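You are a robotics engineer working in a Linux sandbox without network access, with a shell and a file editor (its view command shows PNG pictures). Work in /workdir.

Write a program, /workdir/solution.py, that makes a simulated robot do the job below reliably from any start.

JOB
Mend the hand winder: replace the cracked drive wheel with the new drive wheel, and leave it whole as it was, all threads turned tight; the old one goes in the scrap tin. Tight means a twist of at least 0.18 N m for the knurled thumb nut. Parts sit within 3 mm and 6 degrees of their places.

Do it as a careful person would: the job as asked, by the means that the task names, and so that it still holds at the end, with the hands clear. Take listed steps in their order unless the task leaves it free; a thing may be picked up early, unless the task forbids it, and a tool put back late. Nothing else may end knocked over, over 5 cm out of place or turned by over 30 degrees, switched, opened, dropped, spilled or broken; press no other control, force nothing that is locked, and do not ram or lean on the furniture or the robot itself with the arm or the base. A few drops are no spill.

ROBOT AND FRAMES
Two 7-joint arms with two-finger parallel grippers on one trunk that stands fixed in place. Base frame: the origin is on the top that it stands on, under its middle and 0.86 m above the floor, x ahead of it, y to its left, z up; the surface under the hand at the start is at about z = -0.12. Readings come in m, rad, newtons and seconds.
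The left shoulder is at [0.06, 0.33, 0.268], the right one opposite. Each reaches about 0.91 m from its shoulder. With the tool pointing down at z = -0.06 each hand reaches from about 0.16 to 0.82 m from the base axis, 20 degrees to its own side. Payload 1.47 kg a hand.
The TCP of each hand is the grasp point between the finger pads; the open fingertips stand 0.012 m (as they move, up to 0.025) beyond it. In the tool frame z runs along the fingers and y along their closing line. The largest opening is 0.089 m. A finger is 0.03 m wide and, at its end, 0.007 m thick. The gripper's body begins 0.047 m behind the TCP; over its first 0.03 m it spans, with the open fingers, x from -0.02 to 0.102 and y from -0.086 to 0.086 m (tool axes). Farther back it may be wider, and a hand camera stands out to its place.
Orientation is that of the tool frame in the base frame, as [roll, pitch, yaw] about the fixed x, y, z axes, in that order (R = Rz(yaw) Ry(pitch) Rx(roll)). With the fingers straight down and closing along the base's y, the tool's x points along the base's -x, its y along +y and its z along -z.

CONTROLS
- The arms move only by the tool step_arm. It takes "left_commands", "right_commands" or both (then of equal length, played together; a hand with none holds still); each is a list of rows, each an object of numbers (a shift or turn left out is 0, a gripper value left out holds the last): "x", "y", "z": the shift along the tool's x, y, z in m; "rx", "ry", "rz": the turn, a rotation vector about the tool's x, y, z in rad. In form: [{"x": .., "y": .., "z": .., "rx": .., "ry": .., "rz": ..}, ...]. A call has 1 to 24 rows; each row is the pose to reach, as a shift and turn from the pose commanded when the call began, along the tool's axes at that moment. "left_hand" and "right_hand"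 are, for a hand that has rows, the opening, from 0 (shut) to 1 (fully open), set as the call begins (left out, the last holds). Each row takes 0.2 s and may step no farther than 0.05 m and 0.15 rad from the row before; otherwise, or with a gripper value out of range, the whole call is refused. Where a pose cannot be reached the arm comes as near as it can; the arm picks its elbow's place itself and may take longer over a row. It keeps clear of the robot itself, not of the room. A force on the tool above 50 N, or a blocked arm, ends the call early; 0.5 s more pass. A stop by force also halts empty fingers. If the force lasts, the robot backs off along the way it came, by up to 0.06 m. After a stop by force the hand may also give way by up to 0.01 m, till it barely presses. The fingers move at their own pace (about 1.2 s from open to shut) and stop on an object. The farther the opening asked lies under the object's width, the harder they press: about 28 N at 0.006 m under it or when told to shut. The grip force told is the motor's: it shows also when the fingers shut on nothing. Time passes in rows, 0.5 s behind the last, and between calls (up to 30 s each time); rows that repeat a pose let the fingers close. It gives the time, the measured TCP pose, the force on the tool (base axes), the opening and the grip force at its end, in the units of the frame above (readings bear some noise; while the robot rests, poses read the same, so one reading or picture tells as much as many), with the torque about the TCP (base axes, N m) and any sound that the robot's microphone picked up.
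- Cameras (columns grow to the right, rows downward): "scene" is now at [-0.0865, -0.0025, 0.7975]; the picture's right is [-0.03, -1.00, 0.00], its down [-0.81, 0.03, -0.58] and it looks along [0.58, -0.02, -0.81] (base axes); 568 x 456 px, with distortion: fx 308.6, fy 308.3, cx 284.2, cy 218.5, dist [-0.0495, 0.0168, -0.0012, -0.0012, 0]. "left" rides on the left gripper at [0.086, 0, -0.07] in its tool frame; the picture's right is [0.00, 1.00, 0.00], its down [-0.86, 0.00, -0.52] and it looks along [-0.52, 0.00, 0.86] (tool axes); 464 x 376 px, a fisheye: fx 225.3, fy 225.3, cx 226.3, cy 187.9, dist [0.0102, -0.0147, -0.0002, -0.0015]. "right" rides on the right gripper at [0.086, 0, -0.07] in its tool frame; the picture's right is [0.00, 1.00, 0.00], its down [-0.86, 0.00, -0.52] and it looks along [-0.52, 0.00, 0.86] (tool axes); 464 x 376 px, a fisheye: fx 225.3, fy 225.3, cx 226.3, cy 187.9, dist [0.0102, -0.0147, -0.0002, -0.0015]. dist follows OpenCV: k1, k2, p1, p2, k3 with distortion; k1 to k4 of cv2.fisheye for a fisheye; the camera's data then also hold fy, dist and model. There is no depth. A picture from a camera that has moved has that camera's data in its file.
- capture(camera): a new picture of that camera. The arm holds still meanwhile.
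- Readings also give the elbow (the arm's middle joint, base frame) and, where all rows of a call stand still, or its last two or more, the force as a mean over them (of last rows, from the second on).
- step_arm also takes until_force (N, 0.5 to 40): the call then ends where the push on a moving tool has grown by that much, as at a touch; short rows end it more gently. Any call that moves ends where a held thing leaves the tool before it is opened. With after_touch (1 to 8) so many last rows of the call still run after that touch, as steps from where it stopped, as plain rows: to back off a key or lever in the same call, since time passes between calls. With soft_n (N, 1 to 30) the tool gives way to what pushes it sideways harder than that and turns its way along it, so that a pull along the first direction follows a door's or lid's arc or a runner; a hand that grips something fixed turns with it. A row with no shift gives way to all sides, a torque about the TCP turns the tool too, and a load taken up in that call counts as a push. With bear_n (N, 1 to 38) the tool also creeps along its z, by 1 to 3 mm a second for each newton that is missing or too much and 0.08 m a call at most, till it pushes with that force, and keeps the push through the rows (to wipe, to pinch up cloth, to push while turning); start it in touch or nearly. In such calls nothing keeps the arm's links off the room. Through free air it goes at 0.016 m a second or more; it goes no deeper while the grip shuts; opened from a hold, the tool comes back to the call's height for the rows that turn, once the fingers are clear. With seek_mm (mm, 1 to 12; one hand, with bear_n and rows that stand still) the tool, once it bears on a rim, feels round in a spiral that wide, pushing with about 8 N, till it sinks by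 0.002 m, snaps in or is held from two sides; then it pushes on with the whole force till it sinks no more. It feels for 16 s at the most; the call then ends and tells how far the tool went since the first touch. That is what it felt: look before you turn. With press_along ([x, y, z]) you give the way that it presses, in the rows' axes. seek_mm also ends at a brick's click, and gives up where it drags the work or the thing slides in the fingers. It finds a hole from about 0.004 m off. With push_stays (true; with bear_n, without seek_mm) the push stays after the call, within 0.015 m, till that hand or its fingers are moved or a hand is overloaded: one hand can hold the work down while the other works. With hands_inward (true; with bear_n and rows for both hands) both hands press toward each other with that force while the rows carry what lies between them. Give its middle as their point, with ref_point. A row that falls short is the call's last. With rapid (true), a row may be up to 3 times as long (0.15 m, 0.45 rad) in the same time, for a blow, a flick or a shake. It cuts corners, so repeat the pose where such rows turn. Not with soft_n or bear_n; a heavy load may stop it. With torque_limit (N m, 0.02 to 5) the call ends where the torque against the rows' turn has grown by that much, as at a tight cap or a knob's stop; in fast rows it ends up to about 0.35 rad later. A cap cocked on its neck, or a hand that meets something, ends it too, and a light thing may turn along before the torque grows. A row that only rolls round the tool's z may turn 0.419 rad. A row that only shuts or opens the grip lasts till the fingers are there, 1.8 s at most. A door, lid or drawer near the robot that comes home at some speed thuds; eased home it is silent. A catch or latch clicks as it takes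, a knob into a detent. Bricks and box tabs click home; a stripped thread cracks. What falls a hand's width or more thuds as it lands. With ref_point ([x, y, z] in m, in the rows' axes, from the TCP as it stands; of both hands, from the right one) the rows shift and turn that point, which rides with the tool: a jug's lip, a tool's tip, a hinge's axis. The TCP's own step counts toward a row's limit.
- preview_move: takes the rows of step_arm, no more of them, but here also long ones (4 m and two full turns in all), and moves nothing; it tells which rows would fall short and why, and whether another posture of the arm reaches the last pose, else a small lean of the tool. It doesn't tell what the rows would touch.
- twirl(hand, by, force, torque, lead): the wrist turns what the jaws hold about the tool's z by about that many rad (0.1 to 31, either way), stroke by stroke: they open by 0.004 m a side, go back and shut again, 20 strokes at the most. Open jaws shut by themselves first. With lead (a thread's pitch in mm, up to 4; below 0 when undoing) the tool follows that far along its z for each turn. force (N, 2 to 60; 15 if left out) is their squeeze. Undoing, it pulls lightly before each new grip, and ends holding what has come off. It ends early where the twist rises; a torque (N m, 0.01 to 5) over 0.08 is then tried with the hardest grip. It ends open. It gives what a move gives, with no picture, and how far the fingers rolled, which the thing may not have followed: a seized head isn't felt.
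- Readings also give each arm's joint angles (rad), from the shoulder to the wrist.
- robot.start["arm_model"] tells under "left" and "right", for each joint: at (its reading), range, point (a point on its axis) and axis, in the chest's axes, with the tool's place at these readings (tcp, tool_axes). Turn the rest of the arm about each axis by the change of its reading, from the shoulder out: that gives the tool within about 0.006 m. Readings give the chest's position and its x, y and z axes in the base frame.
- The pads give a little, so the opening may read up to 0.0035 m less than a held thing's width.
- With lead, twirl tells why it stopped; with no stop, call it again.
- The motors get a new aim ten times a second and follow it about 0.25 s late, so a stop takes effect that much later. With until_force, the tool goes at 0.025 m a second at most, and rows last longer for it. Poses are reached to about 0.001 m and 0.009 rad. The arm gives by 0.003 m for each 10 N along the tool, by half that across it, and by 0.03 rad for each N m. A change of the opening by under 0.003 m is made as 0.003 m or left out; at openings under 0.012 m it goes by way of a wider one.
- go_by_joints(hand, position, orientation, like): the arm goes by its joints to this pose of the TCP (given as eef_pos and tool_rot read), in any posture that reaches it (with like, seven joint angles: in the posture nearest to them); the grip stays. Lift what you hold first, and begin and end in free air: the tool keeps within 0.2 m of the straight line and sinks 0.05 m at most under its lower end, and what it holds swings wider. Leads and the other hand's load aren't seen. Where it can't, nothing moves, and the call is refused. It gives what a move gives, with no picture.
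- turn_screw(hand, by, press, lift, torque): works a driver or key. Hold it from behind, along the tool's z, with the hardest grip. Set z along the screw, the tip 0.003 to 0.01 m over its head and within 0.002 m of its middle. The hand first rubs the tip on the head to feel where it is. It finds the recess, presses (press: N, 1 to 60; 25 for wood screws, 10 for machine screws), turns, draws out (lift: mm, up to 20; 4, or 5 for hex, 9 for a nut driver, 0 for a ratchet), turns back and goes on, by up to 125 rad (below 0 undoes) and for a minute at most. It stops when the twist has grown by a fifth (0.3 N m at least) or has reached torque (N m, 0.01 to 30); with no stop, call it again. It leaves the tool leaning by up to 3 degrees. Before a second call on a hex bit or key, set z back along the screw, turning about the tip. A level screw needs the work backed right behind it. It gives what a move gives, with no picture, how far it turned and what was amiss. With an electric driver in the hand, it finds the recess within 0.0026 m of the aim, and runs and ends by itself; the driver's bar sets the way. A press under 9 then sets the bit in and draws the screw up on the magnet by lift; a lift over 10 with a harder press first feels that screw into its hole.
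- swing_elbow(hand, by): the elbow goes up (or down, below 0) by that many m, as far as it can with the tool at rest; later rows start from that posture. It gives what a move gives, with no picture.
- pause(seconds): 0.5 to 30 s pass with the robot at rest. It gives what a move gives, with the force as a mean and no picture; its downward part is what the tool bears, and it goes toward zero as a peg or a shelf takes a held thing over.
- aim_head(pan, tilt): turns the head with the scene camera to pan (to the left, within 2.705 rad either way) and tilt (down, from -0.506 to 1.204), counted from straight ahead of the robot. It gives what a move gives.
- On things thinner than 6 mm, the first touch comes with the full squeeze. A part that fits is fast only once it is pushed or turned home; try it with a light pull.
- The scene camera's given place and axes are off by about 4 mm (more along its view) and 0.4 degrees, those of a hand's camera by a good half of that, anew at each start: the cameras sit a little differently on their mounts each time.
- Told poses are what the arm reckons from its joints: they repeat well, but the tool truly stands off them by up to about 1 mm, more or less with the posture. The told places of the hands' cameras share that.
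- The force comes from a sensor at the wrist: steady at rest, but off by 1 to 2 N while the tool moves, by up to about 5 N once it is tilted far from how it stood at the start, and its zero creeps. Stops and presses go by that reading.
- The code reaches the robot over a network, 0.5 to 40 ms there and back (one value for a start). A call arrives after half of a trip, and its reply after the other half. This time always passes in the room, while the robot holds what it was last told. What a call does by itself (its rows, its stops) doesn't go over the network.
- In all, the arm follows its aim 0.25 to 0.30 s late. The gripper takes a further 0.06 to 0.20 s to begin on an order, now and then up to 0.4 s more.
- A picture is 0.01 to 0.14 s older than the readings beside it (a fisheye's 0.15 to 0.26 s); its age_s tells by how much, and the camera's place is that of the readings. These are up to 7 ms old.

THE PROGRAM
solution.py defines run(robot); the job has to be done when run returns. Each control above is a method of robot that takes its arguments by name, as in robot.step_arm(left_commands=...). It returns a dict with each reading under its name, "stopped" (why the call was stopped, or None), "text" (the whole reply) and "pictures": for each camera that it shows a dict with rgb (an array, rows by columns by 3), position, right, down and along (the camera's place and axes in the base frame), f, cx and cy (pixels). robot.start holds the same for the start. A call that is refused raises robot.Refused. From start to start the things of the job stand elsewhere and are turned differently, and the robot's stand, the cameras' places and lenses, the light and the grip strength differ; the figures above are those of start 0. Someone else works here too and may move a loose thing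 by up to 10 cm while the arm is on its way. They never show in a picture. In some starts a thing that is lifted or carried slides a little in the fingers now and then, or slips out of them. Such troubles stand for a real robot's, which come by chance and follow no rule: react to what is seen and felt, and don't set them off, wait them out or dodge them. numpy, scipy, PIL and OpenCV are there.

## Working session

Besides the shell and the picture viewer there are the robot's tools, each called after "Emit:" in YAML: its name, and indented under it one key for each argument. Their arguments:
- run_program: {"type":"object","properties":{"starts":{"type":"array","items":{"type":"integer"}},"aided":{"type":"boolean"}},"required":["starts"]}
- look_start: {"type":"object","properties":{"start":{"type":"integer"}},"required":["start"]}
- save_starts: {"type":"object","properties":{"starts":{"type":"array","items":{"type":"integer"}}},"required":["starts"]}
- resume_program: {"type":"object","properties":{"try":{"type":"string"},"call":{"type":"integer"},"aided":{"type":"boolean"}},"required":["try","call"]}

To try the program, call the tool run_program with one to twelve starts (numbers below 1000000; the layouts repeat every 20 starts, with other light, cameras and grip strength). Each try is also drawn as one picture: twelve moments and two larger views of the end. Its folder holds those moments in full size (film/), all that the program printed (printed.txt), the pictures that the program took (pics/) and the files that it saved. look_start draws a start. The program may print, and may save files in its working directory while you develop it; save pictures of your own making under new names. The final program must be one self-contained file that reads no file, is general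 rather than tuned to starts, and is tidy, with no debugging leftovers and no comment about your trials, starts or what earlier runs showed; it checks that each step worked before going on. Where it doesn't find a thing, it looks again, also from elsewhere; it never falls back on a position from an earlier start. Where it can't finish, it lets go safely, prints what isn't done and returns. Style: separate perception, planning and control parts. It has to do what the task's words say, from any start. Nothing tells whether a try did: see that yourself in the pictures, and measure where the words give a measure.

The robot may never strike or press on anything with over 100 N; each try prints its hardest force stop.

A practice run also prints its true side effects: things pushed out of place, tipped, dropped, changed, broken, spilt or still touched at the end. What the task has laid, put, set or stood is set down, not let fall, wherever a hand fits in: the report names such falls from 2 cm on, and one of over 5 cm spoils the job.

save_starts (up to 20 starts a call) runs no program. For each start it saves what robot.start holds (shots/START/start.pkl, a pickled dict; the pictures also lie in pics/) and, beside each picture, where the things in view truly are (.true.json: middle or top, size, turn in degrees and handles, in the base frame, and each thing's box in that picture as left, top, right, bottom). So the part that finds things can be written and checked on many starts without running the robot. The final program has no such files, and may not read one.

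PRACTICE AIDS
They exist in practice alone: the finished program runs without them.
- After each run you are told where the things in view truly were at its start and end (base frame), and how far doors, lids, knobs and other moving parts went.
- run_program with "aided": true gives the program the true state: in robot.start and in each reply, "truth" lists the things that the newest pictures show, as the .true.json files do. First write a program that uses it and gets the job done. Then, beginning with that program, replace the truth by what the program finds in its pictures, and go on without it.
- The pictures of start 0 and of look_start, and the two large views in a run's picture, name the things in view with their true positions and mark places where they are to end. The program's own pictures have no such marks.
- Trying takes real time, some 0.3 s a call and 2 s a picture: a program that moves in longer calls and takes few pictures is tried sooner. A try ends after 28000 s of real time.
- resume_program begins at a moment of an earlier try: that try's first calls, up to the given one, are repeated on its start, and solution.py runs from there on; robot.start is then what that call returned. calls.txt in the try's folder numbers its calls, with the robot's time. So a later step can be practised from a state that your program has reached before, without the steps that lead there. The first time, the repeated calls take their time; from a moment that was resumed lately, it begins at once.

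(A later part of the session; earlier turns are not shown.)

```bash
cd /workdir && cat src/g_plan.py; cat src/y_debug.py
```

```text
# ======================================================================================
# Planning
# ======================================================================================

FINGERS_DOWN = np.diag([1.0, -1.0, -1.0])
WRIST = 0.247          # from the TCP back to the wrist
ROOM_A_SIDE = 0.010    # between an open finger and the part


def hand_down(position, yaw, pitch=0.0):
    """A tool pose with its camera toward `yaw`; `pitch` lifts the camera's side."""
    return frame(position, turn(UP * yaw) @ FINGERS_DOWN @ turn([0, pitch, 0]))


def plumb(tool):
    return hand_down(tool[:3, 3], yaw_of(tool))


def opening(width):
    return width + 2 * ROOM_A_SIDE


def wrist_from(shoulder, tool):
    return tool[:3, 3] - WRIST * tool[:3, 2] - shoulder


def bearing(shoulder, tool):
    out = wrist_from(shoulder, tool)
    return np.arctan2(out[1], out[0])


def roll_at(shoulder, tool):
    """How far the hand's camera is turned from straight away from the shoulder."""
    return wrap(yaw_of(tool) - bearing(shoulder, tool))


def strain(shoulder, tool):
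    """How awkward a tool pose is for the arm; infinite if it is out of reach."""
    out = wrist_from(shoulder, tool)
    distance, roll = np.linalg.norm(out[:2]), abs(roll_at(shoulder, tool))
    stretch = np.hypot(distance - 0.076, out[2])
    if stretch > 0.635 or distance < 0.19 or roll > 2.6:
        return np.inf
    lean = np.arccos(np.clip(-tool[2, 2], -1, 1))
    return (4 * ramp(stretch, 0.56, 0.635) ** 2 + 4 * ramp(distance, 0.3, 0.19) ** 2
            + 0.6 * (roll / 2.6) ** 4 + 3 * lean)


@cache
def hand_points(gap):
    """Points all over the fingers, the hand's body and the wrist, in the tool's frame."""
    boxes = [(s.at, s.half, s.bottom, s.top, 0.006 if s.half[1] < 0.01 else 0.012) for s in finger_solids(gap)]
    boxes += [((0.041, 0), (0.061, 0.086), -0.1, -0.047, 0.014), ((0, 0), (0.05, 0.05), -0.29, -0.1, 0.025)]
    points = []
    for at, half, back, front, spacing in boxes:
        spans = [(at[0] - half[0], at[0] + half[0]), (at[1] - half[1], at[1] + half[1]), (back, front)]
        points += product(*(np.linspace(a, b, int((b - a) / spacing) + 2) for a, b in spans))
    return np.array(points)


def crowding(bench, obstacles, tool, gap):
    """How near the hand comes to things, or to what may stand beyond the board."""
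    points = hand_points(gap)
    hand, nearest = apply(tool, points), 1.0
    for body in obstacles:
        local = apply(inverse(body.pose), hand[hand[:, 2] < body.top + 0.005])
        for solid in body.solids:
            beside, above = np.maximum(solid.beside(local), 0), np.maximum(local[:, 2] - solid.top, 0)
            nearest = np.hypot(beside, 4 * above).min(initial=nearest)
    if nearest < 0.003:
        return np.inf
    leeway = 0.5 * (hand[:, 2] - bench.level) * (points[:, 2] <= -0.1)
    return 5 * ramp(nearest, 0.015, 0) ** 2 + 15 * max(np.max(bench.off_board(hand) - leeway), 0)


def grips(part):
    """Tool poses, in the part's frame, in which the fingers can take it."""
    reach = fingertip(part.width) - 0.01
    for yaw in circle(2 if part.solids is PLATE else 24):
        for pitch in (0, 0.2, 0.4, 0.6) if part.slim else (0,):
            pads = hand_down((0, 0, part.tips + 0.01), yaw, pitch)
            yield shifted(pads, -reach * pads[:3, 2])


def hand_cost(bench, shoulder, obstacles, tool, gap):
    cost = strain(shoulder, tool)
    return cost + crowding(bench, obstacles, tool, gap) if np.isfinite(cost) else cost


def seat_poses(bench, part, shoulder=None):
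    """The poses in which a part may go on; a held nut goes on with the wrist wound back."""
    seat = bench.winder @ part.seat
    poses = [seat] if part.keeps_turn else turned(seat, circle(24))
    if part.solids is NUT and shoulder is not None:
        return [pose for pose in poses if 2.0 < roll_at(shoulder, pose @ inverse(part.in_hand)) < 2.6]
    return poses


def tin_poses(bench):
    return turned(shifted(bench.tin, TIN[0].top * UP), circle(24))


def best_pose(bench, shoulder, part, grip, poses):
    """Of several poses for a held part, the easiest for the hand: (cost, pose)."""
    obstacles = bench.bodies(part)
    costs = [hand_cost(bench, shoulder, obstacles, pose @ grip, opening(part.width))
             + 0.1 * abs(np.sin(yaw_of(pose @ grip) - yaw_of(bench.winder))) for pose in poses]
    return min(costs), poses[int(np.argmin(costs))]


def best_grip(bench, shoulder, part, targets=()):
    """The easiest grip that suits a part where it is and at one of its targets: (cost, grip)."""
    options = sorted(((best_pose(bench, shoulder, part, grip, [part.pose])[0], k, grip)
                      for k, grip in enumerate(grips(part))), key=lambda option: option[:2])
    best = np.inf, None
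    for cost, _, grip in options:
        if cost < best[0]:
            cost += best_pose(bench, shoulder, part, grip, targets)[0] if targets else 0
            best = (cost, grip) if cost < best[0] else best
    return best


def free_spot(bench, shoulder, part, grip, stances, reserved=(), side=np.zeros(3)):
    """A pose on the board for a part held in this grip, in one of the stances; or None.

    With a `side`, it lies that way from the winder.
    """
    obstacles = bench.bodies(part) + list(reserved)
    places = apply(bench.board, lattice(BOARD_HALF[0], 0.02))
    places = places[(bench.off_board(places) < -0.03) & ((places - bench.winder[:3, 3]) @ side >= 0)]
    places[:, 2] = bench.level
    options = []
    for k, stance in enumerate(stances):
        points = apply(stance, part.corners[::2]) + places[:, None]
        room = np.min([body.beside(points) for body in obstacles], axis=(0, 2))
        inside = -bench.off_board(points).max(axis=1)
        for place, a, b in zip(places, room, inside):
            if a > 0.02 and b > 0.012:
                pose = shifted(stance, place)
                cost = (4 * ramp(a, 0.055, 0.02) ** 2 + ramp(b, 0.04, 0.012) + 0.2 * (k > 0)
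                        + 2 * apart(pose, bench.winder))
                options.append((cost + strain(shoulder, pose @ grip), cost, pose))
    best = np.inf, None
    for least, cost, pose in sorted(options, key=lambda option: option[0]):
        if least < best[0]:
            cost += hand_cost(bench, shoulder, obstacles, pose @ grip, opening(part.width))
            best = (cost, pose) if cost < best[0] else best
    return best[1]


def parking_spot(bench, shoulder, part):
    """A free spot for a held part that leaves room for the long plate, while that is still on."""
    stances = turned(upright((0, 0, 0), yaw_of(bench.winder)), circle(4))
    plate, reserved = bench.parts["plate"], []
    if plate.seated and not bench.parts["new"].seated:
        grip = min(grips(plate), key=lambda grip: strain(shoulder, plate.pose @ grip))
        reserved = [free_spot(bench, shoulder, plate, grip, stances)]
    return free_spot(bench, shoulder, part, inverse(part.in_hand), stances,
                     [Body(PLATE, pose) for pose in reserved if pose is not None])


# How the hand may lean to stand a part up, as pitch and sideways tilt, and what each lean costs.
LEANS = [*product(np.linspace(-0.42, 1.2, 28), [0]), *product((0, 0.2, 0.4), (-0.5, -0.25, 0.25, 0.5))]
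LEAN_AXES = np.array([FINGERS_DOWN @ turn([0, pitch, 0]) @ turn([tilt, 0, 0]) for pitch, tilt in LEANS])
LEAN_COSTS = np.array([4.5 * max(pitch - 0.6, 0) ** 2 + 0.1 * abs(pitch) + 2 * abs(tilt) for pitch, tilt in LEANS])


def righting_costs(grip):
    """The cost of each of the hand's leans, with how far from upright it leaves a part held so."""
    askew = np.arccos(np.clip(LEAN_AXES[:, 2] @ grip[2, :3], -1, 1))
    return LEAN_COSTS + 6 * askew ** 2 + 4 * ramp(askew, 0.4, 0.56)    # beyond this a tall part falls over


def righting_spot(bench, shoulder, part):
    """Where to let go of a part that is held askew: the hand leans over its end of the board."""
    grip = inverse(part.in_hand)
    own_end = bench.board[:3, 0] * np.sign(bench.board[1, 0] * shoulder[1])
    for k in np.argsort(righting_costs(grip)):
        far_over = LEANS[k][0] > 0.5
        stances = [frame(axes=turn(yaw * UP) @ LEAN_AXES[k]) @ part.in_hand
                   for yaw in np.arctan2(-own_end[1], -own_end[0]) + circle(1 if far_over else 4)]
        stances = [shifted(pose, -apply(pose, part.corners)[:, 2].min() * UP) for pose in stances]
        spot = free_spot(bench, shoulder, part, grip, stances, side=own_end * far_over)
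        if spot is not None:
            return spot
    return None


def pinches(part):
    """Where the fingers can pinch a part, in its frame: (middle, closing line, width)."""
    length = max(s.top for s in part.solids if s.at == (0, 0))
    if part.solids is PLATE:
        along, across, _ = np.eye(3)
        up = part.pose[2, :3]
        level = unit(np.cross(up, along))
        ways = [(0, across, part.width), (-0.014 * across, UP, length), (0.014 * across, UP, length),
                (-abs(up[1]) * part.width / 2 * up, level, np.abs(level) @ [0, part.width, length])]
        return [(part.middle + x * along + off, side * line, width)
                for x in np.linspace(-0.075, 0.075, 11) for off, line, width in ways for side in (-1, 1)]
    return [*[(part.middle, [np.cos(a), np.sin(a), 0], part.width) for a in circle(24)],
            *[(UP * length / 2, UP * way, length) for way in (-1, 1)]]


def rescue_grips(part):
    """Ways of taking a part that lies anyhow: (cost, tool pose, width, opening)."""
    for middle, line, width in pinches(part):
        point, line = apply(part.pose, middle), part.pose[:3, :3] @ line
        if abs(line[2]) > 0.72:
            continue
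        down = unit(line[2] * line - UP)
        for pitch, aside, depth in product(np.linspace(-0.42, 0.42, 7), (0, -0.005, 0.005, -0.01, 0.01),
                                           (0.011, 0.006, 0.002, -0.001)):
            axes = np.column_stack([np.cross(line, down), line, down]) @ turn([0, pitch, 0])
            tool = frame(point - axes @ [aside, 0, fingertip(width) - depth], axes)
            grip = inverse(part.pose) @ tool
            overlap = depth + abs(grip[2, 2]) * min(part.trunk.top - part.middle[2], 0.012)
            if overlap > 0.0035:
                cost = (2 * ramp(overlap, 0.009, 0.003) + 40 * abs(aside) + 20 * abs(middle[0])
                        + righting_costs(grip).min() + 4 * sum(alike(tool, pose) for pose in part.missed))
                yield cost, tool, width, width + 0.016
                yield cost + 0.75, tool, width, width + 0.006


def alike(a, b):
    """How alike two tool poses are, from 0 to 1."""
    return ramp(np.linalg.norm(a[:3, 3] - b[:3, 3]) + 0.02 * np.linalg.norm(a[:3, :3] - b[:3, :3]), 0.02, 0.005)


def best_rescue(bench, shoulder, part):
    """The best of the rescue grips for which the hand has room: (cost, (tool pose, width, opening))."""
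    obstacles, itself = bench.bodies(part), Body(part.solids, part.pose)
    best = np.inf, None
    for cost, tool, width, gap in sorted(rescue_grips(part), key=lambda option: option[0]):
        if cost + strain(shoulder, tool) < best[0]:
            hand = apply(tool, hand_points(width + 0.008))
            room = itself.distance(hand).min()
            if room > 0 and np.all(hand[:, 2] > bench.floor(hand)):
                cost += 3 * ramp(room, 0.003, 0) + hand_cost(bench, shoulder, obstacles, tool, gap)
                best = (cost, (tool, width, gap)) if cost < best[0] else best
    return best


def best_push(bench, shoulder, part):
    """How to push a part that is too hemmed in for a grip: (cost, (tool pose behind it, shift))."""
    obstacles, itself = bench.bodies(part), Body(part.solids, part.pose)
    points, middle = apply(part.pose, part.skin), apply(part.pose, part.middle)

    def hindrance(shift):
        swept = points + np.linspace(0.25, 1, 4)[:, None, None] * shift
        bump = max(0, *(-body.distance(swept).min() for body in obstacles))
        room = np.min([body.beside(swept[-1]) for body in obstacles], axis=0)
        beyond = max(0, bench.off_board(swept[-1]).max() + 0.01)
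        return 30 * ramp(bump, 0.001, 0.004) + 20 * np.mean(ramp(room, 0.05, 0)) + 200 * beyond

    options = []
    for angle in yaw_of(part.pose) + circle(16):
        way, across, _ = turn(angle * UP).T
        cost, length = min((hindrance(length * way), length) for length in (0.03, 0.06, 0.09))
        for aside, lead, side in product((0, -0.014, 0.014), (0.016, 0.024), (-1, 1)):
            lane = points[np.abs((points - middle) @ across - aside) < 0.015]
            along = (lane - middle) @ way
            height = lane[along < along.min() + 0.004, 2].min() + 0.002 + fingertip(0)
            behind = middle + aside * across + (along.min() - lead) * way
            tool, shift = hand_down([*behind[:2], height], angle + side * np.pi / 2), (lead - 0.008 + length) * way
            if itself.distance(apply(tool, hand_points(0))).min() > 0.003:
                effort = max(hand_cost(bench, shoulder, obstacles, shifted(tool, t * shift), 0) for t in (0, 0.5, 1))
                effort += 50 * abs(aside) + 4 * sum(alike(tool, pose) for pose in part.missed)
                options.append((cost + effort, (tool, shift)))
    return min([(np.inf, None), *options], key=lambda option: option[0])


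def insertion_trials(part):
    """Shifts and turns off the seen place of a seat, in tool axes, in the order to try them."""
    shifts = [(0, 0), (-1.3, 0), (1.3, 0), (0, -1.3), (0, 1.3), (-1.5, -1.5), (1.5, 1.5), (-1.5, 1.5), (1.5, -1.5)]
    trials = [np.array([x, y, 0, 0, 0, 0]) * 0.001 for x, y in shifts]
    if part.solids is PLATE:
        trials[3:3] = [np.array([0, 0, 0, 0, 0, yaw]) for yaw in (0.012, -0.012)]
    return trials


def crank_presses(crank):
    """Tool poses with the shut fingertips on the crank's hub, a little away from its knob."""
    return [crank.pose @ hand_down((-0.005, 0, CRANK[1].top + fingertip(0)), yaw) for yaw in circle(2)]


def safe_height(bench, tool, held=None):
    """The TCP's height at which the hand, and what it holds, passes over all things."""
    below = -np.min(hand_points(0.04) @ tool[2, :3])
    if held is not None:
        foot = apply(tool @ held.in_hand, held.corners)[:, 2].min()
        below = max(below, tool[2, 3] - foot)
    return max(body.top for body in bench.bodies(held)) + 0.012 + below


def turning_place(bench, start, end):
    """A place on the board, between two poses, over which the hand can swing round."""
    middle = apply(inverse(bench.board), (start[:3, 3] + end[:3, 3]) / 2)
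    return apply(bench.board, [*np.clip(middle[:2], 0.12 - BOARD_HALF, BOARD_HALF - 0.12), 0])


def carried_to(shoulder, tool, place):
    """The tool's pose at another place, with the wrist rolled and bent as before."""
    moved = frame(place, tool[:3, :3])
    return turned(moved, [bearing(shoulder, moved) - bearing(shoulder, tool)])[0]


def straight(start, end, step, swing):
    """Rows from one pose to another; `swing` tells which way round the vertical they turn."""
    rest = rotvec(start[:3, :3].T @ turn(-swing * UP) @ end[:3, :3])
    shift = end[:3, 3] - start[:3, 3]
    count = int(max(np.linalg.norm(shift) / step, (abs(swing) + np.linalg.norm(rest)) / 0.14)) + 1
    return [frame(start[:3, 3] + shift * t, turn(swing * t * UP) @ start[:3, :3] @ turn(rest * t))
            for t in np.arange(1, count + 1) / count]


# ---- dev only
import pickle as _pk, time as _time, traceback as _tb
_LOG = []; _F = open('steps.txt', 'w'); _S = {'n': 0, 't': 0, 'truth': {}}
def _p(*a):
    if a[0] in ('DROP', 'end'): print(f"[{_S['n']}]", *a[:2])
    print('##', f"@{_S['n']}", *a, file=_F, flush=True)
def _mm(v): return np.round(np.asarray(v) * 1e3, 1).tolist()
class _Proxy:
    def __init__(s, r): s._r = r; s.start = r.start; s.Refused = r.Refused
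    def __getattr__(s, name):
        f = getattr(s._r, name)
        def g(**kw):
            r = f(**kw); _S['n'] += 1; _S['t'] = r.get('time', _S['t'])
            h = 'left' if 'left_commands' in kw else 'right' if 'right_commands' in kw else kw.get('hand', _S.get('h', 'left')); _S['h'] = h
            if name == 'capture':
                new = {}
                for t in r.get('truth', []):
                    if 'centre' in t and 'size' in t: new.setdefault(t['name'], []).append(t)
                _S['truth'].update(new)
                c = kw['camera']; R = _S.get('last', {})
                e = dict(name=f"{_S['n']}", cam=c, pic=r['pictures'][c], truth=r.get('truth'), time=_S['t'], where=[x.name for x in _tb.extract_stack()[-5:-1]])
                if c != 'scene': e.update(p=np.array(R[c + '_eef_pos']), R=Rotation.from_euler('xyz', R[c + '_tool_rot']).as_matrix(), gap=R[c + '_finger_gap'])
                j = _S.get('job')
                if j:
                    b = j.bench; e['bench'] = dict(winder=b.winder, board=b.board, tin=b.tin, parts={k: {a: getattr(p, a) for a in ('seat', 'pose', 'in_hand', 'looks')} | {'state': p.state.name} for k, p in b.parts.items()}, mount={a.side: a.mount for a in j.arms}, camera={a.side: a.camera for a in j.arms}, held=[k for k, p in b.parts.items() if j.arm and p is j.arm.held])
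                _LOG.append(e); print(_S['n'], 'capture', c, e['where'], file=_F)
                return r
            _S['last'] = r
            rows = kw.get(h + '_commands', [])
            ex = ' | '.join(l for l in r['text'].split('\n') if not l.startswith(('time', 'left_', 'right_', 'chest', 'head pan', 'left joints allow', 'right joints allow', 'stops so far')))
            o = {k: (round(v, 3) if isinstance(v, float) else v) for k, v in kw.items() if 'commands' not in k}
            print(_S['n'], f"{r['time']:.1f}", name, h[0], len(rows), [round(v, 4) for v in rows[-1].values()] if rows else '', o, '->', r[h + '_eef_pos'], r[h + '_tool_rot'], 'q7', r[h + '_joint angles'][6], 'el', r[h + '_elbow'], 'F', r[h + '_contact_force'], 'T', r[h + '_wrist_torque'], 'gap', r[h + '_finger_gap'], ex.replace('the force on the tool changed by as much as was asked', 'TOUCH').replace("the commanded pose now lies on the row's line", ''), file=_F, flush=True)
            if ex and ('asked' not in ex or 'heard' in ex) and name == 'step_arm' and 'pop' not in ex: _p('TEXT', ex[:60])
            return r
        return g
_TN = {'winding core': ('winding core', 0.031), 'hand crank': ('hand crank', 0.019), 'bridge plate': ('bridge plate', 0.004), 'cracked drive wheel': ('cracked drive wheel', 0.026), 'new drive wheel': ('drive wheel', 0.026)}
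def _err(part, pose):
    n, h = _TN.get(part.name, ('knurled thumb nut', 0.008)); ts = _S['truth'].get(n)
    if not ts or pose is None: return ''
    c = apply(pose, [0, 0, h]); t = min(ts, key=lambda t: np.linalg.norm(c - t['centre']))
    return f"err {_mm(c - t['centre'])} yaw {np.degrees(yaw_of(pose)):.1f}/{t['yaw']} tilt {np.degrees(lean_of(pose)):.0f}/{t['tilt']}"
def _hook(cls, name, after):
    f = getattr(cls, name)
    def g(s, *a, **k):
        t = _time.process_time(); r = f(s, *a, **k); x = after(s, r, *a)
        if x is not None: print('##', name, x, f'cpu {_time.process_time() - t:.1f}', file=_F, flush=True)
        return r
    setattr(cls, name, g)
def _werr(b):
    t = _S['truth'].get('winder base')
    return f"{_mm(b.winder[:3, 3])} {np.degrees(yaw_of(b.winder)):.2f} " + (f"err {_mm(b.winder[:2, 3] - t[0]['centre'][:2])} {t[0]['yaw']}" if t else '')
_hook(Bench, 'see_winder', lambda b, r, v: (r, _werr(b)))
_hook(Bench, 'range_winder', lambda b, r, v: (r, _werr(b)))
_hook(Bench, 'fit_winder', lambda b, r, v, m=None: (r, None if m is None else _mm(m), _werr(b)))
_hook(Bench, 'note_found', lambda b, r, p, pose: _p('FOUND', p.name, p.state.name, _mm(apply(inverse(b.winder), pose[:3, 3])), _err(p, pose)))
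_hunt = hunt
def hunt(views, part, *a):
    r = _hunt(views, part, *a)
    print('## hunt', part.name, round(float(r[0]), 2), _mm(r[1][:3, 3]), _err(part, r[1]), file=_F, flush=True)
    return r
_hook(Bench, 'see_layout', lambda b, r, v: (r, [None if x is None else _mm(x[:2, 3]) for x in (b.board, b.tin, b.parts['new'].pose)]))
_hook(Bench, 'see_tin', lambda b, r, v: (r, _mm(b.tin[:2, 3])))
_hook(Bench, 'see_part', lambda b, r, v, p: (r, p.name, _mm(p.pose[:3, 3]), _err(p, p.pose)))
_hook(Bench, 'height_over_seat', lambda b, r, v, p: (p.name, None if r is None else _mm(r)))
_hook(Bench, 'see_held', lambda b, r, v, p, g, sl, *_: (p.name, None if r is None else (_mm((r - g)[:3, 3]), _mm(rotvec(r[:3, :3] @ g[:3, :3].T))), _err(p, None if r is None else v.tool @ r)))
_hook(Bench, 'see_slide', lambda b, r, v, p: (r, p.name, _err(p, v.tool @ p.in_hand)))
_init = Job.__init__
def _i(s, r): _init(s, r); _S['job'] = s
Job.__init__ = _i
for _n in ('take_off', 'scrap', 'put_on', 'insert', 'recover', 'rescue', 'put_aside', 'push'):
    def _w(f, n):
        def g(s, *a):
            x = (n, a[0].name if a else '')
            _p(*x) if n in ('recover', 'rescue') else print('##', *x, file=_F)
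            return f(s, *a)
        return g
    setattr(Job, _n, _w(getattr(Job, _n), _n))
_tinit = Trouble.__init__
class _Halt(BaseException): pass
def _ti(s, m):
    _tinit(s, m); _p('TROUBLE', m[:80]); j = _S.get('job')
    if j and j.arm and not _S.get('busy'):
        _S['busy'] = True
        j.robot.capture(camera='scene'); j.robot.capture(camera=j.arm.side)
        _S['busy'] = False
Trouble.__init__ = _ti
_run = run
def run(robot):
    try: _run(_Proxy(robot))
    except _Halt: pass
    finally:
        _p('end'); _pk.dump(_LOG, open('log.pkl', 'wb')); _F.close()
```

```bash
cd /workdir && cat src/i_job.py
```

```text
# ======================================================================================
# The job
# ======================================================================================

CRUISE = 0.36          # above the board; clears the leaflet that stands beside it
LEAD = 0.001 / (2 * np.pi)    # how far a nut rises for each rad that it is undone
ON_THREAD = 0.006      # how far above its seat a nut comes off its thread
HOME = 0.003           # a part that is seen higher than this above its seat is not home
TIGHT = 0.28           # the twist aimed at, with a margin over the 0.18 N m asked


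def at_height(pose, z, way=UP):
    return shifted(pose, way * (z - pose[2, 3]) / way[2])


class Job:
    def __init__(self, robot):
        self.robot, self.bench = robot, Bench()
        readings = dict(robot.start)
        self.arms = [Arm(robot, readings, side) for side in ("left", "right")]
        self.arm = None    # the one at work; the other rests aside
        self.cruise = max(arm.pose[2, 3] for arm in self.arms) + 0.1

    def steps(self):
        core, crank, nut_a, nut_b, plate, old, new = self.bench.parts.values()
        return [("find the winder and the things beside it", self.survey, None),
                *[(f"take off the {p.name}", self.take_off, p) for p in (core, crank, nut_a, nut_b, plate)],
                (f"put the {old.name} in the scrap tin", self.scrap, old),
                *[(f"put on the {p.name}", self.put_on, p) for p in (new, plate, nut_a, nut_b, crank, core)]]

    # ---- getting about

    def rest(self, arm):
        """Lift an arm and draw it aside, out of the head's view of the board."""
        if arm is self.arm and self.bench.board is not None:
            place = turning_place(self.bench, arm.pose, frame(arm.shoulder))
            self.go_over(hand_down(place, bearing(arm.shoulder, hand_down(place, 0))))
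        arm.move(at_height(arm.pose, self.cruise), gap=FULL_GAP)
        aside = arm.shoulder + [0.3, 0.15 * np.sign(arm.shoulder[1]), 0]
        arm.move(at_height(hand_down(aside, 0), self.cruise))
        arm.raise_elbow()
        self.arm = None

    def use(self, arm):
        """Bring an arm in over the board, and the other one out of its way."""
        if arm is not self.arm:
            if self.arm:
                self.rest(self.arm)
            place = turning_place(self.bench, arm.pose, arm.pose)
            tool = hand_down(place, bearing(arm.shoulder, hand_down(place, 0)))
            arm.move(at_height(tool, self.cruise))
            self.arm = arm
            arm.raise_elbow()
            self.go_over(tool)
        if arm.mount is None:
            self.calibrate()

    def go_over(self, tool, way=UP, gap=None):
        """Bring the hand, passing over all things, to where it can come down to a pose."""
        arm, ends = self.arm, [self.arm.pose, tool]
        swings = abs(roll_at(arm.shoulder, tool) - arm.roll) > 0.6
        passed = ends + [plumb(pose) for pose in ends if swings]
        height = max(tool[2, 3], *(safe_height(self.bench, pose, arm.held) for pose in passed))
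        if arm.pose[2, 3] < height - 0.003:
            arm.move(at_height(arm.pose, height))
        if swings:
            place = [*turning_place(self.bench, *ends)[:2], height]
            for pose in ends:
                arm.move(carried_to(arm.shoulder, plumb(pose), place))
        arm.move(at_height(tool, height, way), gap=gap)
        arm.raise_elbow()

    def rise(self):
        arm = self.arm
        arm.move(at_height(arm.pose, max(arm.pose[2, 3], safe_height(self.bench, arm.pose, arm.held))))

    def choose_arm(self, plan):
        """Bring in the arm for whose shoulder `plan` gives the least cost; gives its grip, or None."""
        options = [(plan(arm.shoulder), arm) for arm in self.arms]
        (_, grip), arm = min(options, key=lambda option: option[0][0] + 0.6 * (option[1] is not self.arm))
        if grip is not None:
            self.use(arm)
        return grip

    def nearest_arm(self, pose):
        return min(self.arms, key=lambda arm: apart(frame(arm.shoulder), pose) - 0.1 * (arm is self.arm))

    # ---- looking

    def head_view(self, at=None):
        if at is not None:
            way = at - self.robot.start["pictures"]["scene"]["position"]
            self.robot.aim_head(pan=float(np.arctan2(way[1], way[0])),
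                                tilt=float(min(np.arctan2(-way[2], np.hypot(*way[:2])), 1.2)))
        return View(self.robot.capture(camera="scene")["pictures"]["scene"])

    def survey(self, _):
        bench = self.bench
        for arm in self.arms:
            self.rest(arm)
        if not any(bench.spot_winder(self.head_view(np.array([x, y, 0])))
                   for x, y in ((0.45, 0), (0.4, 0.35), (0.4, -0.35), (0.75, 0))):
            raise Trouble("the winder is not in sight")
        overview = self.head_view(bench.winder[:3, 3])
        self.cruise = bench.level + CRUISE
        arm = self.arm = self.nearest_arm(bench.winder)
        self.touch_winder()
        if not bench.see_layout(overview):
            raise Trouble("the board or the tin is not in sight")
        self.use(arm)
        self.tidy()

    def touch_winder(self):
        """Find the winder from near by, and its exact height by a touch on the core."""
        arm, bench = self.arm, self.bench
        core = bench.parts["core"]
        yaw = min(yaw_of(bench.winder) + circle(2),
                  key=lambda yaw: strain(arm.shoulder, hand_down(bench.winder[:3, 3], yaw)))
        arm.move(at_height(hand_down(bench.winder[:3, 3], yaw), self.cruise))
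        arm.raise_elbow()
        for height in (0.25, 0.18):
            arm.move(hand_down(bench.winder[:3, 3] + height * UP, yaw))
            if not bench.range_winder(arm.look()):
                raise Trouble("the hand's camera does not show the winder")
        touch = hand_down(core.pose[:3, 3] + (core.corners[:, 2].max() + fingertip(0)) * UP, yaw)
        arm.move(shifted(touch, 0.03 * UP))
        arm.shut()
        if not arm.feel(shifted(touch, -0.015 * UP), 2.5):
            raise Trouble("the winder is not where it was seen")
        bench.move_winder(shifted(bench.winder, (arm.pose[2, 3] - touch[2, 3]) * UP))
        self.cruise = bench.level + CRUISE
        arm.move(shifted(arm.pose, 0.02 * UP))

    def look_round(self, at):
        """Pictures from four sides of the board about a pose."""
        arm = self.arm
        place = turning_place(self.bench, at, at)
        out = (place - arm.shoulder) * [1, 1, 0]
        place += LOOKING * UP - unit(out) * max(np.linalg.norm(out) - 0.66, 0)
        self.go_over(hand_down(place, np.arctan2(out[1], out[0])), gap=None if arm.held else FULL_GAP)
        views = []
        for roll in (-2.4, -0.8, 0.8, 2.4):
            arm.spin(roll - arm.roll)
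            views.append(arm.look())
        arm.spin(-arm.roll)
        return views

    def calibrate(self):
        """Measure how the camera sits on the hand, by looking at the winder from all sides."""
        mount = np.zeros(6)
        if not self.bench.fit_winder(self.look_round(self.bench.winder), mount):
            raise Trouble("the hand's camera does not show the winder")
        self.arm.mount = mount

    def find(self, part):
        """Look at a part that the hand stands over; gives how far it stands above its seat."""
        bench, view = self.bench, self.arm.look()
        if not part.seated:
            if not bench.see_part(view, part):
                part.state = State.LOST
                raise Trouble(f"the {part.name} is not where it was")
            return None
        if not bench.see_winder(view):
            raise Trouble("the winder is not where it was")
        return bench.height_over_seat(view, part)

    # ---- handling

    def take(self, part, targets=()):
        """Grip a part where it is and lift it clear."""
        for _ in range(4):
            grip = self.choose_arm(lambda shoulder: best_grip(self.bench, shoulder, part, targets))
            if grip is None:
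                if not part.seated:
                    part.state = State.FALLEN
                raise Trouble(f"no hand can take the {part.name} where it is")
            expected = part.pose
            self.go_over(expected @ grip, expected[:3, 2], opening(part.width))
            raised = self.find(part)
            if np.abs(apply(part.pose, part.corners) - apply(expected, part.corners)).max() < 0.012:
                break
        else:
            raise Trouble(f"the {part.name} does not stay in one place")
        if raised is not None and raised > HOME:
            part.pose = shifted(part.pose, raised * UP)
        arm, axis = self.arm, part.pose[:3, 2]
        tool = part.pose @ grip
        arm.move(at_height(tool, arm.pose[2, 3], axis))
        if arm.feel(shifted(tool, 0.006 * axis)) or arm.feel(tool):
            raise Trouble(f"the fingers met something on their way to the {part.name}")
        arm.shut_on(part)
        part.in_hand = inverse(arm.pose) @ part.pose
        part.in_hand[1, 3] = 0
        if part.seated and part.solids is NUT:
            self.unscrew(part)
        self.bench.see_grip(arm.look(), part)
        self.lift(part, (part.rim + 0.003) * axis)

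    def lift(self, part, by):
        """Draw a gripped part gently off what it sits on."""
        arm = self.arm
        start, arm.held = arm.pose, part
        if arm.feel(shifted(start, by), part.pull) or arm.load > 8:
            arm.feel(start)
            arm.held = None
            raise Trouble(f"the {part.name} does not come free")
        part.state = State.LOOSE

    def check_grip(self, view):
        part = self.arm.held
        if not self.bench.see_slide(view, part):
            raise Trouble(f"the {part.name} has shifted in the fingers")

    def let_go(self):
        self.arm.open(opening(self.arm.gap))
        self.rise()

    def set_down(self, pose):
        """Lower the held part, which is right above a pose, till it stands there."""
        arm, part = self.arm, self.arm.held
        tool = pose @ inverse(part.in_hand)
        touched = arm.feel(shifted(tool, 0.005 * UP)) or arm.feel(shifted(tool, -0.006 * UP), 3)
        if part.pose[2, 3] > pose[2, 3] + 0.004:
            self.check_grip(arm.look())
        if not touched or part.pose[2, 3] > pose[2, 3] + 0.004:
            raise Trouble(f"the {part.name} did not come to stand where it should")
        part.pose = at_height(part.pose, pose[2, 3])
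        self.let_go()

    def park(self):
        """Stand the held part on a free place of the board."""
        arm, bench, part = self.arm, self.bench, self.arm.held
        spot = parking_spot(bench, arm.shoulder, part)
        if spot is None:
            raise Trouble(f"there is no room for the {part.name}")
        self.go_over(spot @ inverse(part.in_hand))
        self.check_grip(arm.look())
        self.set_down(spot)
        self.find(part)

    def take_off(self, part):
        if part.seated:
            self.take(part)
            self.park()

    def peek(self, targets, see):
        """Hold the part beside its target so that both show; gives the target as seen."""
        arm, part = self.arm, self.arm.held
        aside = frame((0, 0.045, 0) if part.solids is PLATE else (-0.04, 0, 0))
        for _ in range(4):
            poses = targets()
            cost, expected = best_pose(self.bench, arm.shoulder, part, inverse(part.in_hand), poses)
            if not np.isfinite(cost):
                raise Trouble(f"the hand cannot bring the {part.name} to its place")
            self.go_over(expected @ inverse(part.in_hand) @ aside)
            view = arm.look()
            self.check_grip(view)
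            if not see(view):
                raise Trouble(f"the place of the {part.name} is not in sight")
            target = min(targets(), key=lambda pose: abs(wrap(yaw_of(pose) - yaw_of(expected))))
            if apart(target, expected) < 0.012 and abs(wrap(yaw_of(target) - yaw_of(expected))) < 0.15:
                self.go_over(target @ inverse(part.in_hand))
                return target
        raise Trouble(f"the place of the {part.name} keeps moving")

    def scrap(self, part):
        bench = self.bench
        if part.state is not State.SCRAPPED:
            self.take(part, tin_poses(bench))
            self.set_down(self.peek(lambda: tin_poses(bench), bench.see_tin))
            part.state = State.SCRAPPED

    def put_on(self, part):
        bench = self.bench
        self.take_off(part)
        self.take(part, seat_poses(bench, part))
        seat = self.peek(lambda: seat_poses(bench, part, self.arm.shoulder), bench.see_winder)
        snaps = self.arm.snaps
        self.insert(part, seat)
        part.seat = inverse(bench.winder) @ seat
        part.state = State.SEATED
        if part.solids is NUT:
            self.screw_on(part)
        self.let_go()
        if part.solids is CRANK:
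            self.press_home(part)
            if self.arm.snaps == snaps:
                raise Trouble(f"the {part.name} did not snap home")
        raised = self.find(part)
        if raised is None or raised > HOME:
            raise Trouble(f"the {part.name} is not seen to sit on its place")

    def insert(self, part, seat):
        """Lower a held part over its shaft or studs, feeling round if it meets their tops."""
        arm = self.arm
        nut = part.solids is NUT
        home = ON_THREAD + 0.0015 if nut else 0.0025
        for miss in insertion_trials(part):
            tool = nudged(seat, miss, arm.pose) @ inverse(part.in_hand)
            for over in (0.008, 0.0045, 0.0015):
                arm.feel(shifted(tool, (part.rim + over) * UP))
            arm.feel(shifted(tool, -0.005 * UP), 3 if nut else 9)
            height = part.pose[2, 3] - seat[2, 3]
            if height < home:
                return
            if nut and height < part.rim + 0.003:    # the stud's top, as it was felt
                home = max(home, height - 0.0024)
            arm.feel(shifted(tool, (part.rim + 0.008) * UP), 15)
            self.check_grip(arm.look())
        raise Trouble(f"the {part.name} does not go on")

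    def press_home(self, crank):
        """Push on the crank's hub with shut fingers."""
        arm = self.arm
        tool = min(crank_presses(crank), key=lambda tool: abs(roll_at(arm.shoulder, tool) - arm.roll))
        self.go_over(tool)
        arm.shut()
        arm.feel(shifted(tool, 0.005 * UP))
        arm.feel(shifted(tool, -0.016 * UP), 30)
        arm.feel(shifted(tool, 0.02 * UP), 10)
        self.go_over(tool, gap=FULL_GAP)

    # ---- the thumb nuts

    def nut_height(self, nut):
        """How far above its seat the hand is set to hold a nut."""
        return (self.arm.pose @ nut.in_hand - self.bench.winder @ nut.seat)[2, 3]

    def stroke(self, roll, **options):
        """Turn a gripped nut till the wrist has this roll, following its thread."""
        angle = roll - self.arm.roll
        return self.arm.spin(angle, LEAD * angle, **options)

    def regrip(self, nut, roll):
        """Let go of a nut on its stud, roll the wrist back and take the nut again."""
        arm, height = self.arm, self.nut_height(nut)
        arm.open(nut.width + 0.008)
        arm.spin(roll - arm.roll, np.clip(height, 0, ON_THREAD) - height)
        arm.shut_on(nut)

    def unscrew(self, nut):
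        """Undo a gripped nut till a light pull shows that it is off its thread."""
        arm = self.arm
        for _ in range(14):
            self.stroke(FULL_ROLL)
            if self.nut_height(nut) > ON_THREAD - 0.0008:
                if not arm.move(shifted(arm.pose, 0.004 * UP), 0.001, until_force=3):
                    return
            self.regrip(nut, -FULL_ROLL)
        raise Trouble(f"the {nut.name} does not come off")

    def screw_on(self, nut):
        """Run a nut that is held on its stud down the thread, and tighten it."""
        arm = self.arm
        arm.step([(0, 0, 0.001, 0, 0, 0)])
        for _ in range(14):
            if self.stroke(-FULL_ROLL, torque_limit=0.08) and arm.tighten(TIGHT):
                return
            self.regrip(nut, FULL_ROLL)
        raise Trouble(f"the {nut.name} does not get tight")

    # ---- when something has gone wrong

    def recover(self):
        """Get the hand free, see what lies where, and stand up whatever has fallen."""
        if self.arm and self.bench.tin is not None:
            self.free_hand()
            self.check_round(self.arm, self.arm.pose)
            if self.arm.held:
                self.stand_up()
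            self.tidy()

    def free_hand(self):
        arm = self.arm
        if arm.held is None or arm.held.seated:
            arm.open(arm.gap + 0.015)
        self.rise()

    def check_round(self, arm, at):
        self.use(arm)
        self.bench.see_round(self.look_round(at), arm.held)

    def tidy(self):
        """Stand up all fallen parts, the uppermost first."""
        for _ in range(8):
            self.search_board()
            fallen = self.bench.parts_in(State.FALLEN)
            if not fallen:
                return
            self.rescue(max(fallen, key=lambda part: Body(part.solids, part.pose).top))
        raise Trouble("the fallen parts cannot be stood up")

    def search_board(self):
        """Look round over the board, the nearest stretch first, till no part is lost."""
        places = [self.bench.board @ frame((x, 0, 0)) for x in (-0.2, 0, 0.2)]
        places.sort(key=lambda place: apart(place, self.arm.pose))
        while lost := self.bench.parts_in(State.LOST):
            if not places:
                raise Trouble(f"the {lost[0].name} is not in sight")
            place = places.pop(0)
            self.check_round(self.nearest_arm(place), place)

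    def rescue(self, part):
        """Pick up a fallen part as it lies, and stand it up."""
        grip = self.choose_arm(lambda shoulder: best_rescue(self.bench, shoulder, part))
        if grip is None:
            self.push(part)
            return
        arm, (tool, width, gap) = self.arm, grip
        part.missed += (tool,)
        self.go_over(tool, -tool[:3, 2], gap)
        touched = arm.feel(shifted(tool, -0.006 * tool[:3, 2])) or arm.feel(tool)
        if touched and arm.pose[2, 3] > tool[2, 3] + 0.003:
            raise Trouble(f"the fingers met something on their way to the {part.name}")
        arm.shut_on(part, width)
        part.in_hand = inverse(arm.pose) @ part.pose
        self.lift(part, 0.03 * UP)
        part.missed = ()
        self.stand_up()

    def push(self, part):
        """Push a part with shut fingers to where there is room for a grip."""
        plan = self.choose_arm(lambda shoulder: best_push(self.bench, shoulder, part))
        if plan is None:
            raise Trouble(f"no hand can get at the {part.name} as it lies")
        arm, (tool, shift) = self.arm, plan
        part.missed += (tool,)
        self.go_over(tool)
        arm.shut()
        if not (arm.feel(shifted(tool, 0.006 * UP)) or arm.feel(tool)):
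            arm.feel(shifted(tool, shift), 4)
            arm.feel(shifted(arm.pose, -0.008 * unit(shift)))
        self.rise()
        self.look_again(part)

    def look_again(self, part):
        part.state = State.LOST
        self.check_round(self.arm, part.pose)

    def put_aside(self):
        """Set the held part on the board, as nearly upright as the hand can turn it."""
        arm, part = self.arm, self.arm.held
        spot = righting_spot(self.bench, arm.shoulder, part)
        if spot is None:
            raise Trouble(f"there is no room for the {part.name}")
        tool = spot @ inverse(part.in_hand)
        self.go_over(tool)
        if not arm.feel(shifted(tool, 0.008 * UP)):
            arm.feel(shifted(tool, -0.02 * UP), 3)
        self.let_go()

    def stand_up(self):
        part = self.arm.held
        self.put_aside()
        self.look_again(part)

    def withdraw(self):
        """End with empty hands, clear of the work."""
        if self.arm:
            self.free_hand()
            if self.arm.held:
                self.put_aside()
            self.rest(self.arm)


def run(robot):
    job = Job(robot)
    steps = job.steps()
    failures = 0
    while steps and failures < 8:
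        what, action, part = steps[0]
        try:
            if failures:
                job.recover()
            action(part)
            steps, failures = steps[1:], 0
        except (Trouble, robot.Refused) as trouble:
            print(f"Trouble as I tried to {what}: {trouble}")
            failures += 1
    try:
        job.withdraw()
    except (Trouble, robot.Refused) as trouble:
        print(f"The hand could not be cleared: {trouble}")
    print("Not done: " + "; ".join(step[0] for step in steps) if steps else "The winder is mended.")
```

```bash
cd /workdir && cat show.py; grep -n "##" runs/033_start78/steps.txt | sed -n 1,200p | cut -c1-220 | awk 'NR>50' | head -70
```

```text
import sys,re
run=sys.argv[1]; a,b=int(sys.argv[2]),int(sys.argv[3]); full=len(sys.argv)>4; n=0
for l in open(f'/workdir/runs/{run}/steps.txt'):
    m=re.match(r'(\d+) ',l)
    if m: n=int(m.group(1))
    if a<=n<=b:
        if not full: l=re.sub(r"el \[[^]]*\] ","",l)
        l=l.replace('step_arm ','').replace("'until_force'",'uf').replace("'torque_limit'",'tl').replace("'right_hand'",'g').replace("'left_hand'",'g').replace('0.0,','0,').replace('-0,','0,').replace(', ',',').replace(' {} ',' ').replace('; the commanded pose is now the measured one','').replace('stopped in row','row')
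        l=re.sub(r' \((left|right) hand\)','',l); l=re.sub(r'(?<![\d])0\.(\d)',r'.\1',l)
        print(l.rstrip()[:230])
282:## see_slide (True, 'cracked drive wheel', '') cpu 0.1
283:## see_tin (True, [407.5, -151.3]) cpu 0.3
289:## put_on new drive wheel
290:## take_off new drive wheel
294:## see_part (True, 'new drive wheel', [237.2, 5.1, 7.8], '') cpu 0.3
301:## see_held ('new drive wheel', ([-0.3, 0.1, -0.0], [0.0, -0.0, -0.0]), '') cpu 0.0
302:## see_held ('new drive wheel', ([0.3, 0.0, -0.6], [-1.0, 1.0, -0.1]), '') cpu 0.0
310:## see_held ('new drive wheel', ([0.0, -0.0, 0.0], [-0.5, 1.1, -0.0]), '') cpu 0.1
311:## see_slide (True, 'new drive wheel', '') cpu 0.1
312:## see_winder (True, '[332.6, 99.3, 7.8] 89.86 ') cpu 0.4
314:## insert new drive wheel
323:## see_winder (True, '[332.6, 99.7, 7.8] 89.96 ') cpu 0.4
324:## height_over_seat ('new drive wheel', -0.5) cpu 0.1
325:## put_on bridge plate
326:## take_off bridge plate
332:## see_part (True, 'bridge plate', [342.2, 300.1, 7.8], '') cpu 0.3
339:## see_held ('bridge plate', ([-0.2, 0.0, 0.0], [-0.0, 0.0, -0.4]), '') cpu 0.0
340:## see_held ('bridge plate', ([0.1, -0.0, -0.1], [1.9, -6.0, 0.3]), '') cpu 0.0
348:## see_held ('bridge plate', ([-0.1, -0.0, -0.1], [0.0, -1.6, -0.2]), '') cpu 0.1
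349:## see_slide (True, 'bridge plate', '') cpu 0.1
350:## see_winder (True, '[332.7, 99.3, 7.8] 89.82 ') cpu 0.4
352:## insert bridge plate
361:## see_winder (True, '[332.3, 99.5, 7.8] 89.90 ') cpu 0.4
362:## height_over_seat ('bridge plate', 0.0) cpu 0.1
363:## put_on thumb nut by the crank
364:## take_off thumb nut by the crank
370:## see_part (True, 'thumb nut by the crank', [424.0, -40.7, 7.8], '') cpu 0.2
377:## see_held ('thumb nut by the crank', ([-0.6, -0.3, -0.0], [-0.0, 0.0, 0.1]), '') cpu 0.0
378:## see_held ('thumb nut by the crank', ([-0.7, 0.2, 0.8], [0.4, 0.9, 0.2]), '') cpu 0.0
387:## see_held ('thumb nut by the crank', ([1.0, 0.1, -1.5], [-0.0, -2.4, -0.1]), '') cpu 0.1
388:## see_slide (True, 'thumb nut by the crank', '') cpu 0.1
389:## see_winder (True, '[332.4, 98.6, 7.8] 89.94 ') cpu 0.4
391:## insert thumb nut by the crank
399:## see_held ('thumb nut by the crank', ([1.0, 0.1, -1.4], [-0.3, -2.3, -0.3]), '') cpu 0.1
400:## see_slide (True, 'thumb nut by the crank', '') cpu 0.1
408:## see_held ('thumb nut by the crank', ([0.9, 0.1, -1.5], [-0.4, -1.8, -0.3]), '') cpu 0.1
409:## see_slide (True, 'thumb nut by the crank', '') cpu 0.1
417:## see_held ('thumb nut by the crank', ([1.0, 0.1, -1.6], [-0.1, -2.3, -0.1]), '') cpu 0.1
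418:## see_slide (True, 'thumb nut by the crank', '') cpu 0.1
426:## see_held ('thumb nut by the crank', ([1.0, 0.1, -1.5], [0.1, -2.2, 0.0]), '') cpu 0.1
427:## see_slide (True, 'thumb nut by the crank', '') cpu 0.1
435:## see_held ('thumb nut by the crank', ([1.0, 0.2, -1.5], [-0.2, -2.1, -0.2]), '') cpu 0.1
436:## see_slide (True, 'thumb nut by the crank', '') cpu 0.1
444:## see_held ('thumb nut by the crank', ([0.9, 0.1, -1.4], [0.1, -2.0, 0.0]), '') cpu 0.1
445:## see_slide (True, 'thumb nut by the crank', '') cpu 0.1
453:## see_held ('thumb nut by the crank', ([1.0, 0.2, -1.6], [-0.3, -2.3, -0.3]), '') cpu 0.1
454:## see_slide (True, 'thumb nut by the crank', '') cpu 0.1
462:## see_held ('thumb nut by the crank', ([0.9, 0.1, -1.5], [0.1, -1.9, -0.1]), '') cpu 0.1
463:## see_slide (True, 'thumb nut by the crank', '') cpu 0.1
499:## see_winder (True, '[333.0, 99.2, 7.8] 90.13 ') cpu 0.4
500:## height_over_seat ('thumb nut by the crank', 0.7) cpu 0.0
501:## put_on thumb nut by the core
502:## take_off thumb nut by the core
508:## see_part (True, 'thumb nut by the core', [381.4, 380.6, 7.8], '') cpu 0.2
515:## see_held ('thumb nut by the core', ([-0.5, 0.1, -0.0], [0.0, 0.0, -0.0]), '') cpu 0.0
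516:## see_held ('thumb nut by the core', ([0.5, 0.0, -0.6], [-0.2, -1.1, -0.2]), '') cpu 0.0
525:## see_held ('thumb nut by the core', ([0.5, -0.1, -0.6], [0.1, -1.1, 0.2]), '') cpu 0.1
526:## see_slide (True, 'thumb nut by the core', '') cpu 0.1
527:## see_winder (True, '[331.7, 99.6, 7.8] 90.09 ') cpu 0.4
529:## insert thumb nut by the core
565:## see_winder (True, '[331.8, 99.4, 7.8] 90.11 ') cpu 0.4
566:## height_over_seat ('thumb nut by the core', 0.7) cpu 0.0
567:## put_on hand crank
568:## take_off hand crank
575:## see_part (True, 'hand crank', [203.0, 99.9, 7.8], '') cpu 0.4
582:## see_held ('hand crank', ([-0.1, 0.1, 0.0], [-0.0, -0.0, 1.1]), '') cpu 0.0
583:## see_held ('hand crank', ([0.3, 0.0, -0.4], [1.1, 4.2, 1.7]), '') cpu 0.0
591:## see_held ('hand crank', ([-0.1, -0.1, 0.0], [-3.6, 0.2, -12.7]), '') cpu 0.1
592:## see_slide (True, 'hand crank', '') cpu 0.1
593:## see_winder (True, '[332.4, 100.9, 7.8] 90.21 ') cpu 0.4
```

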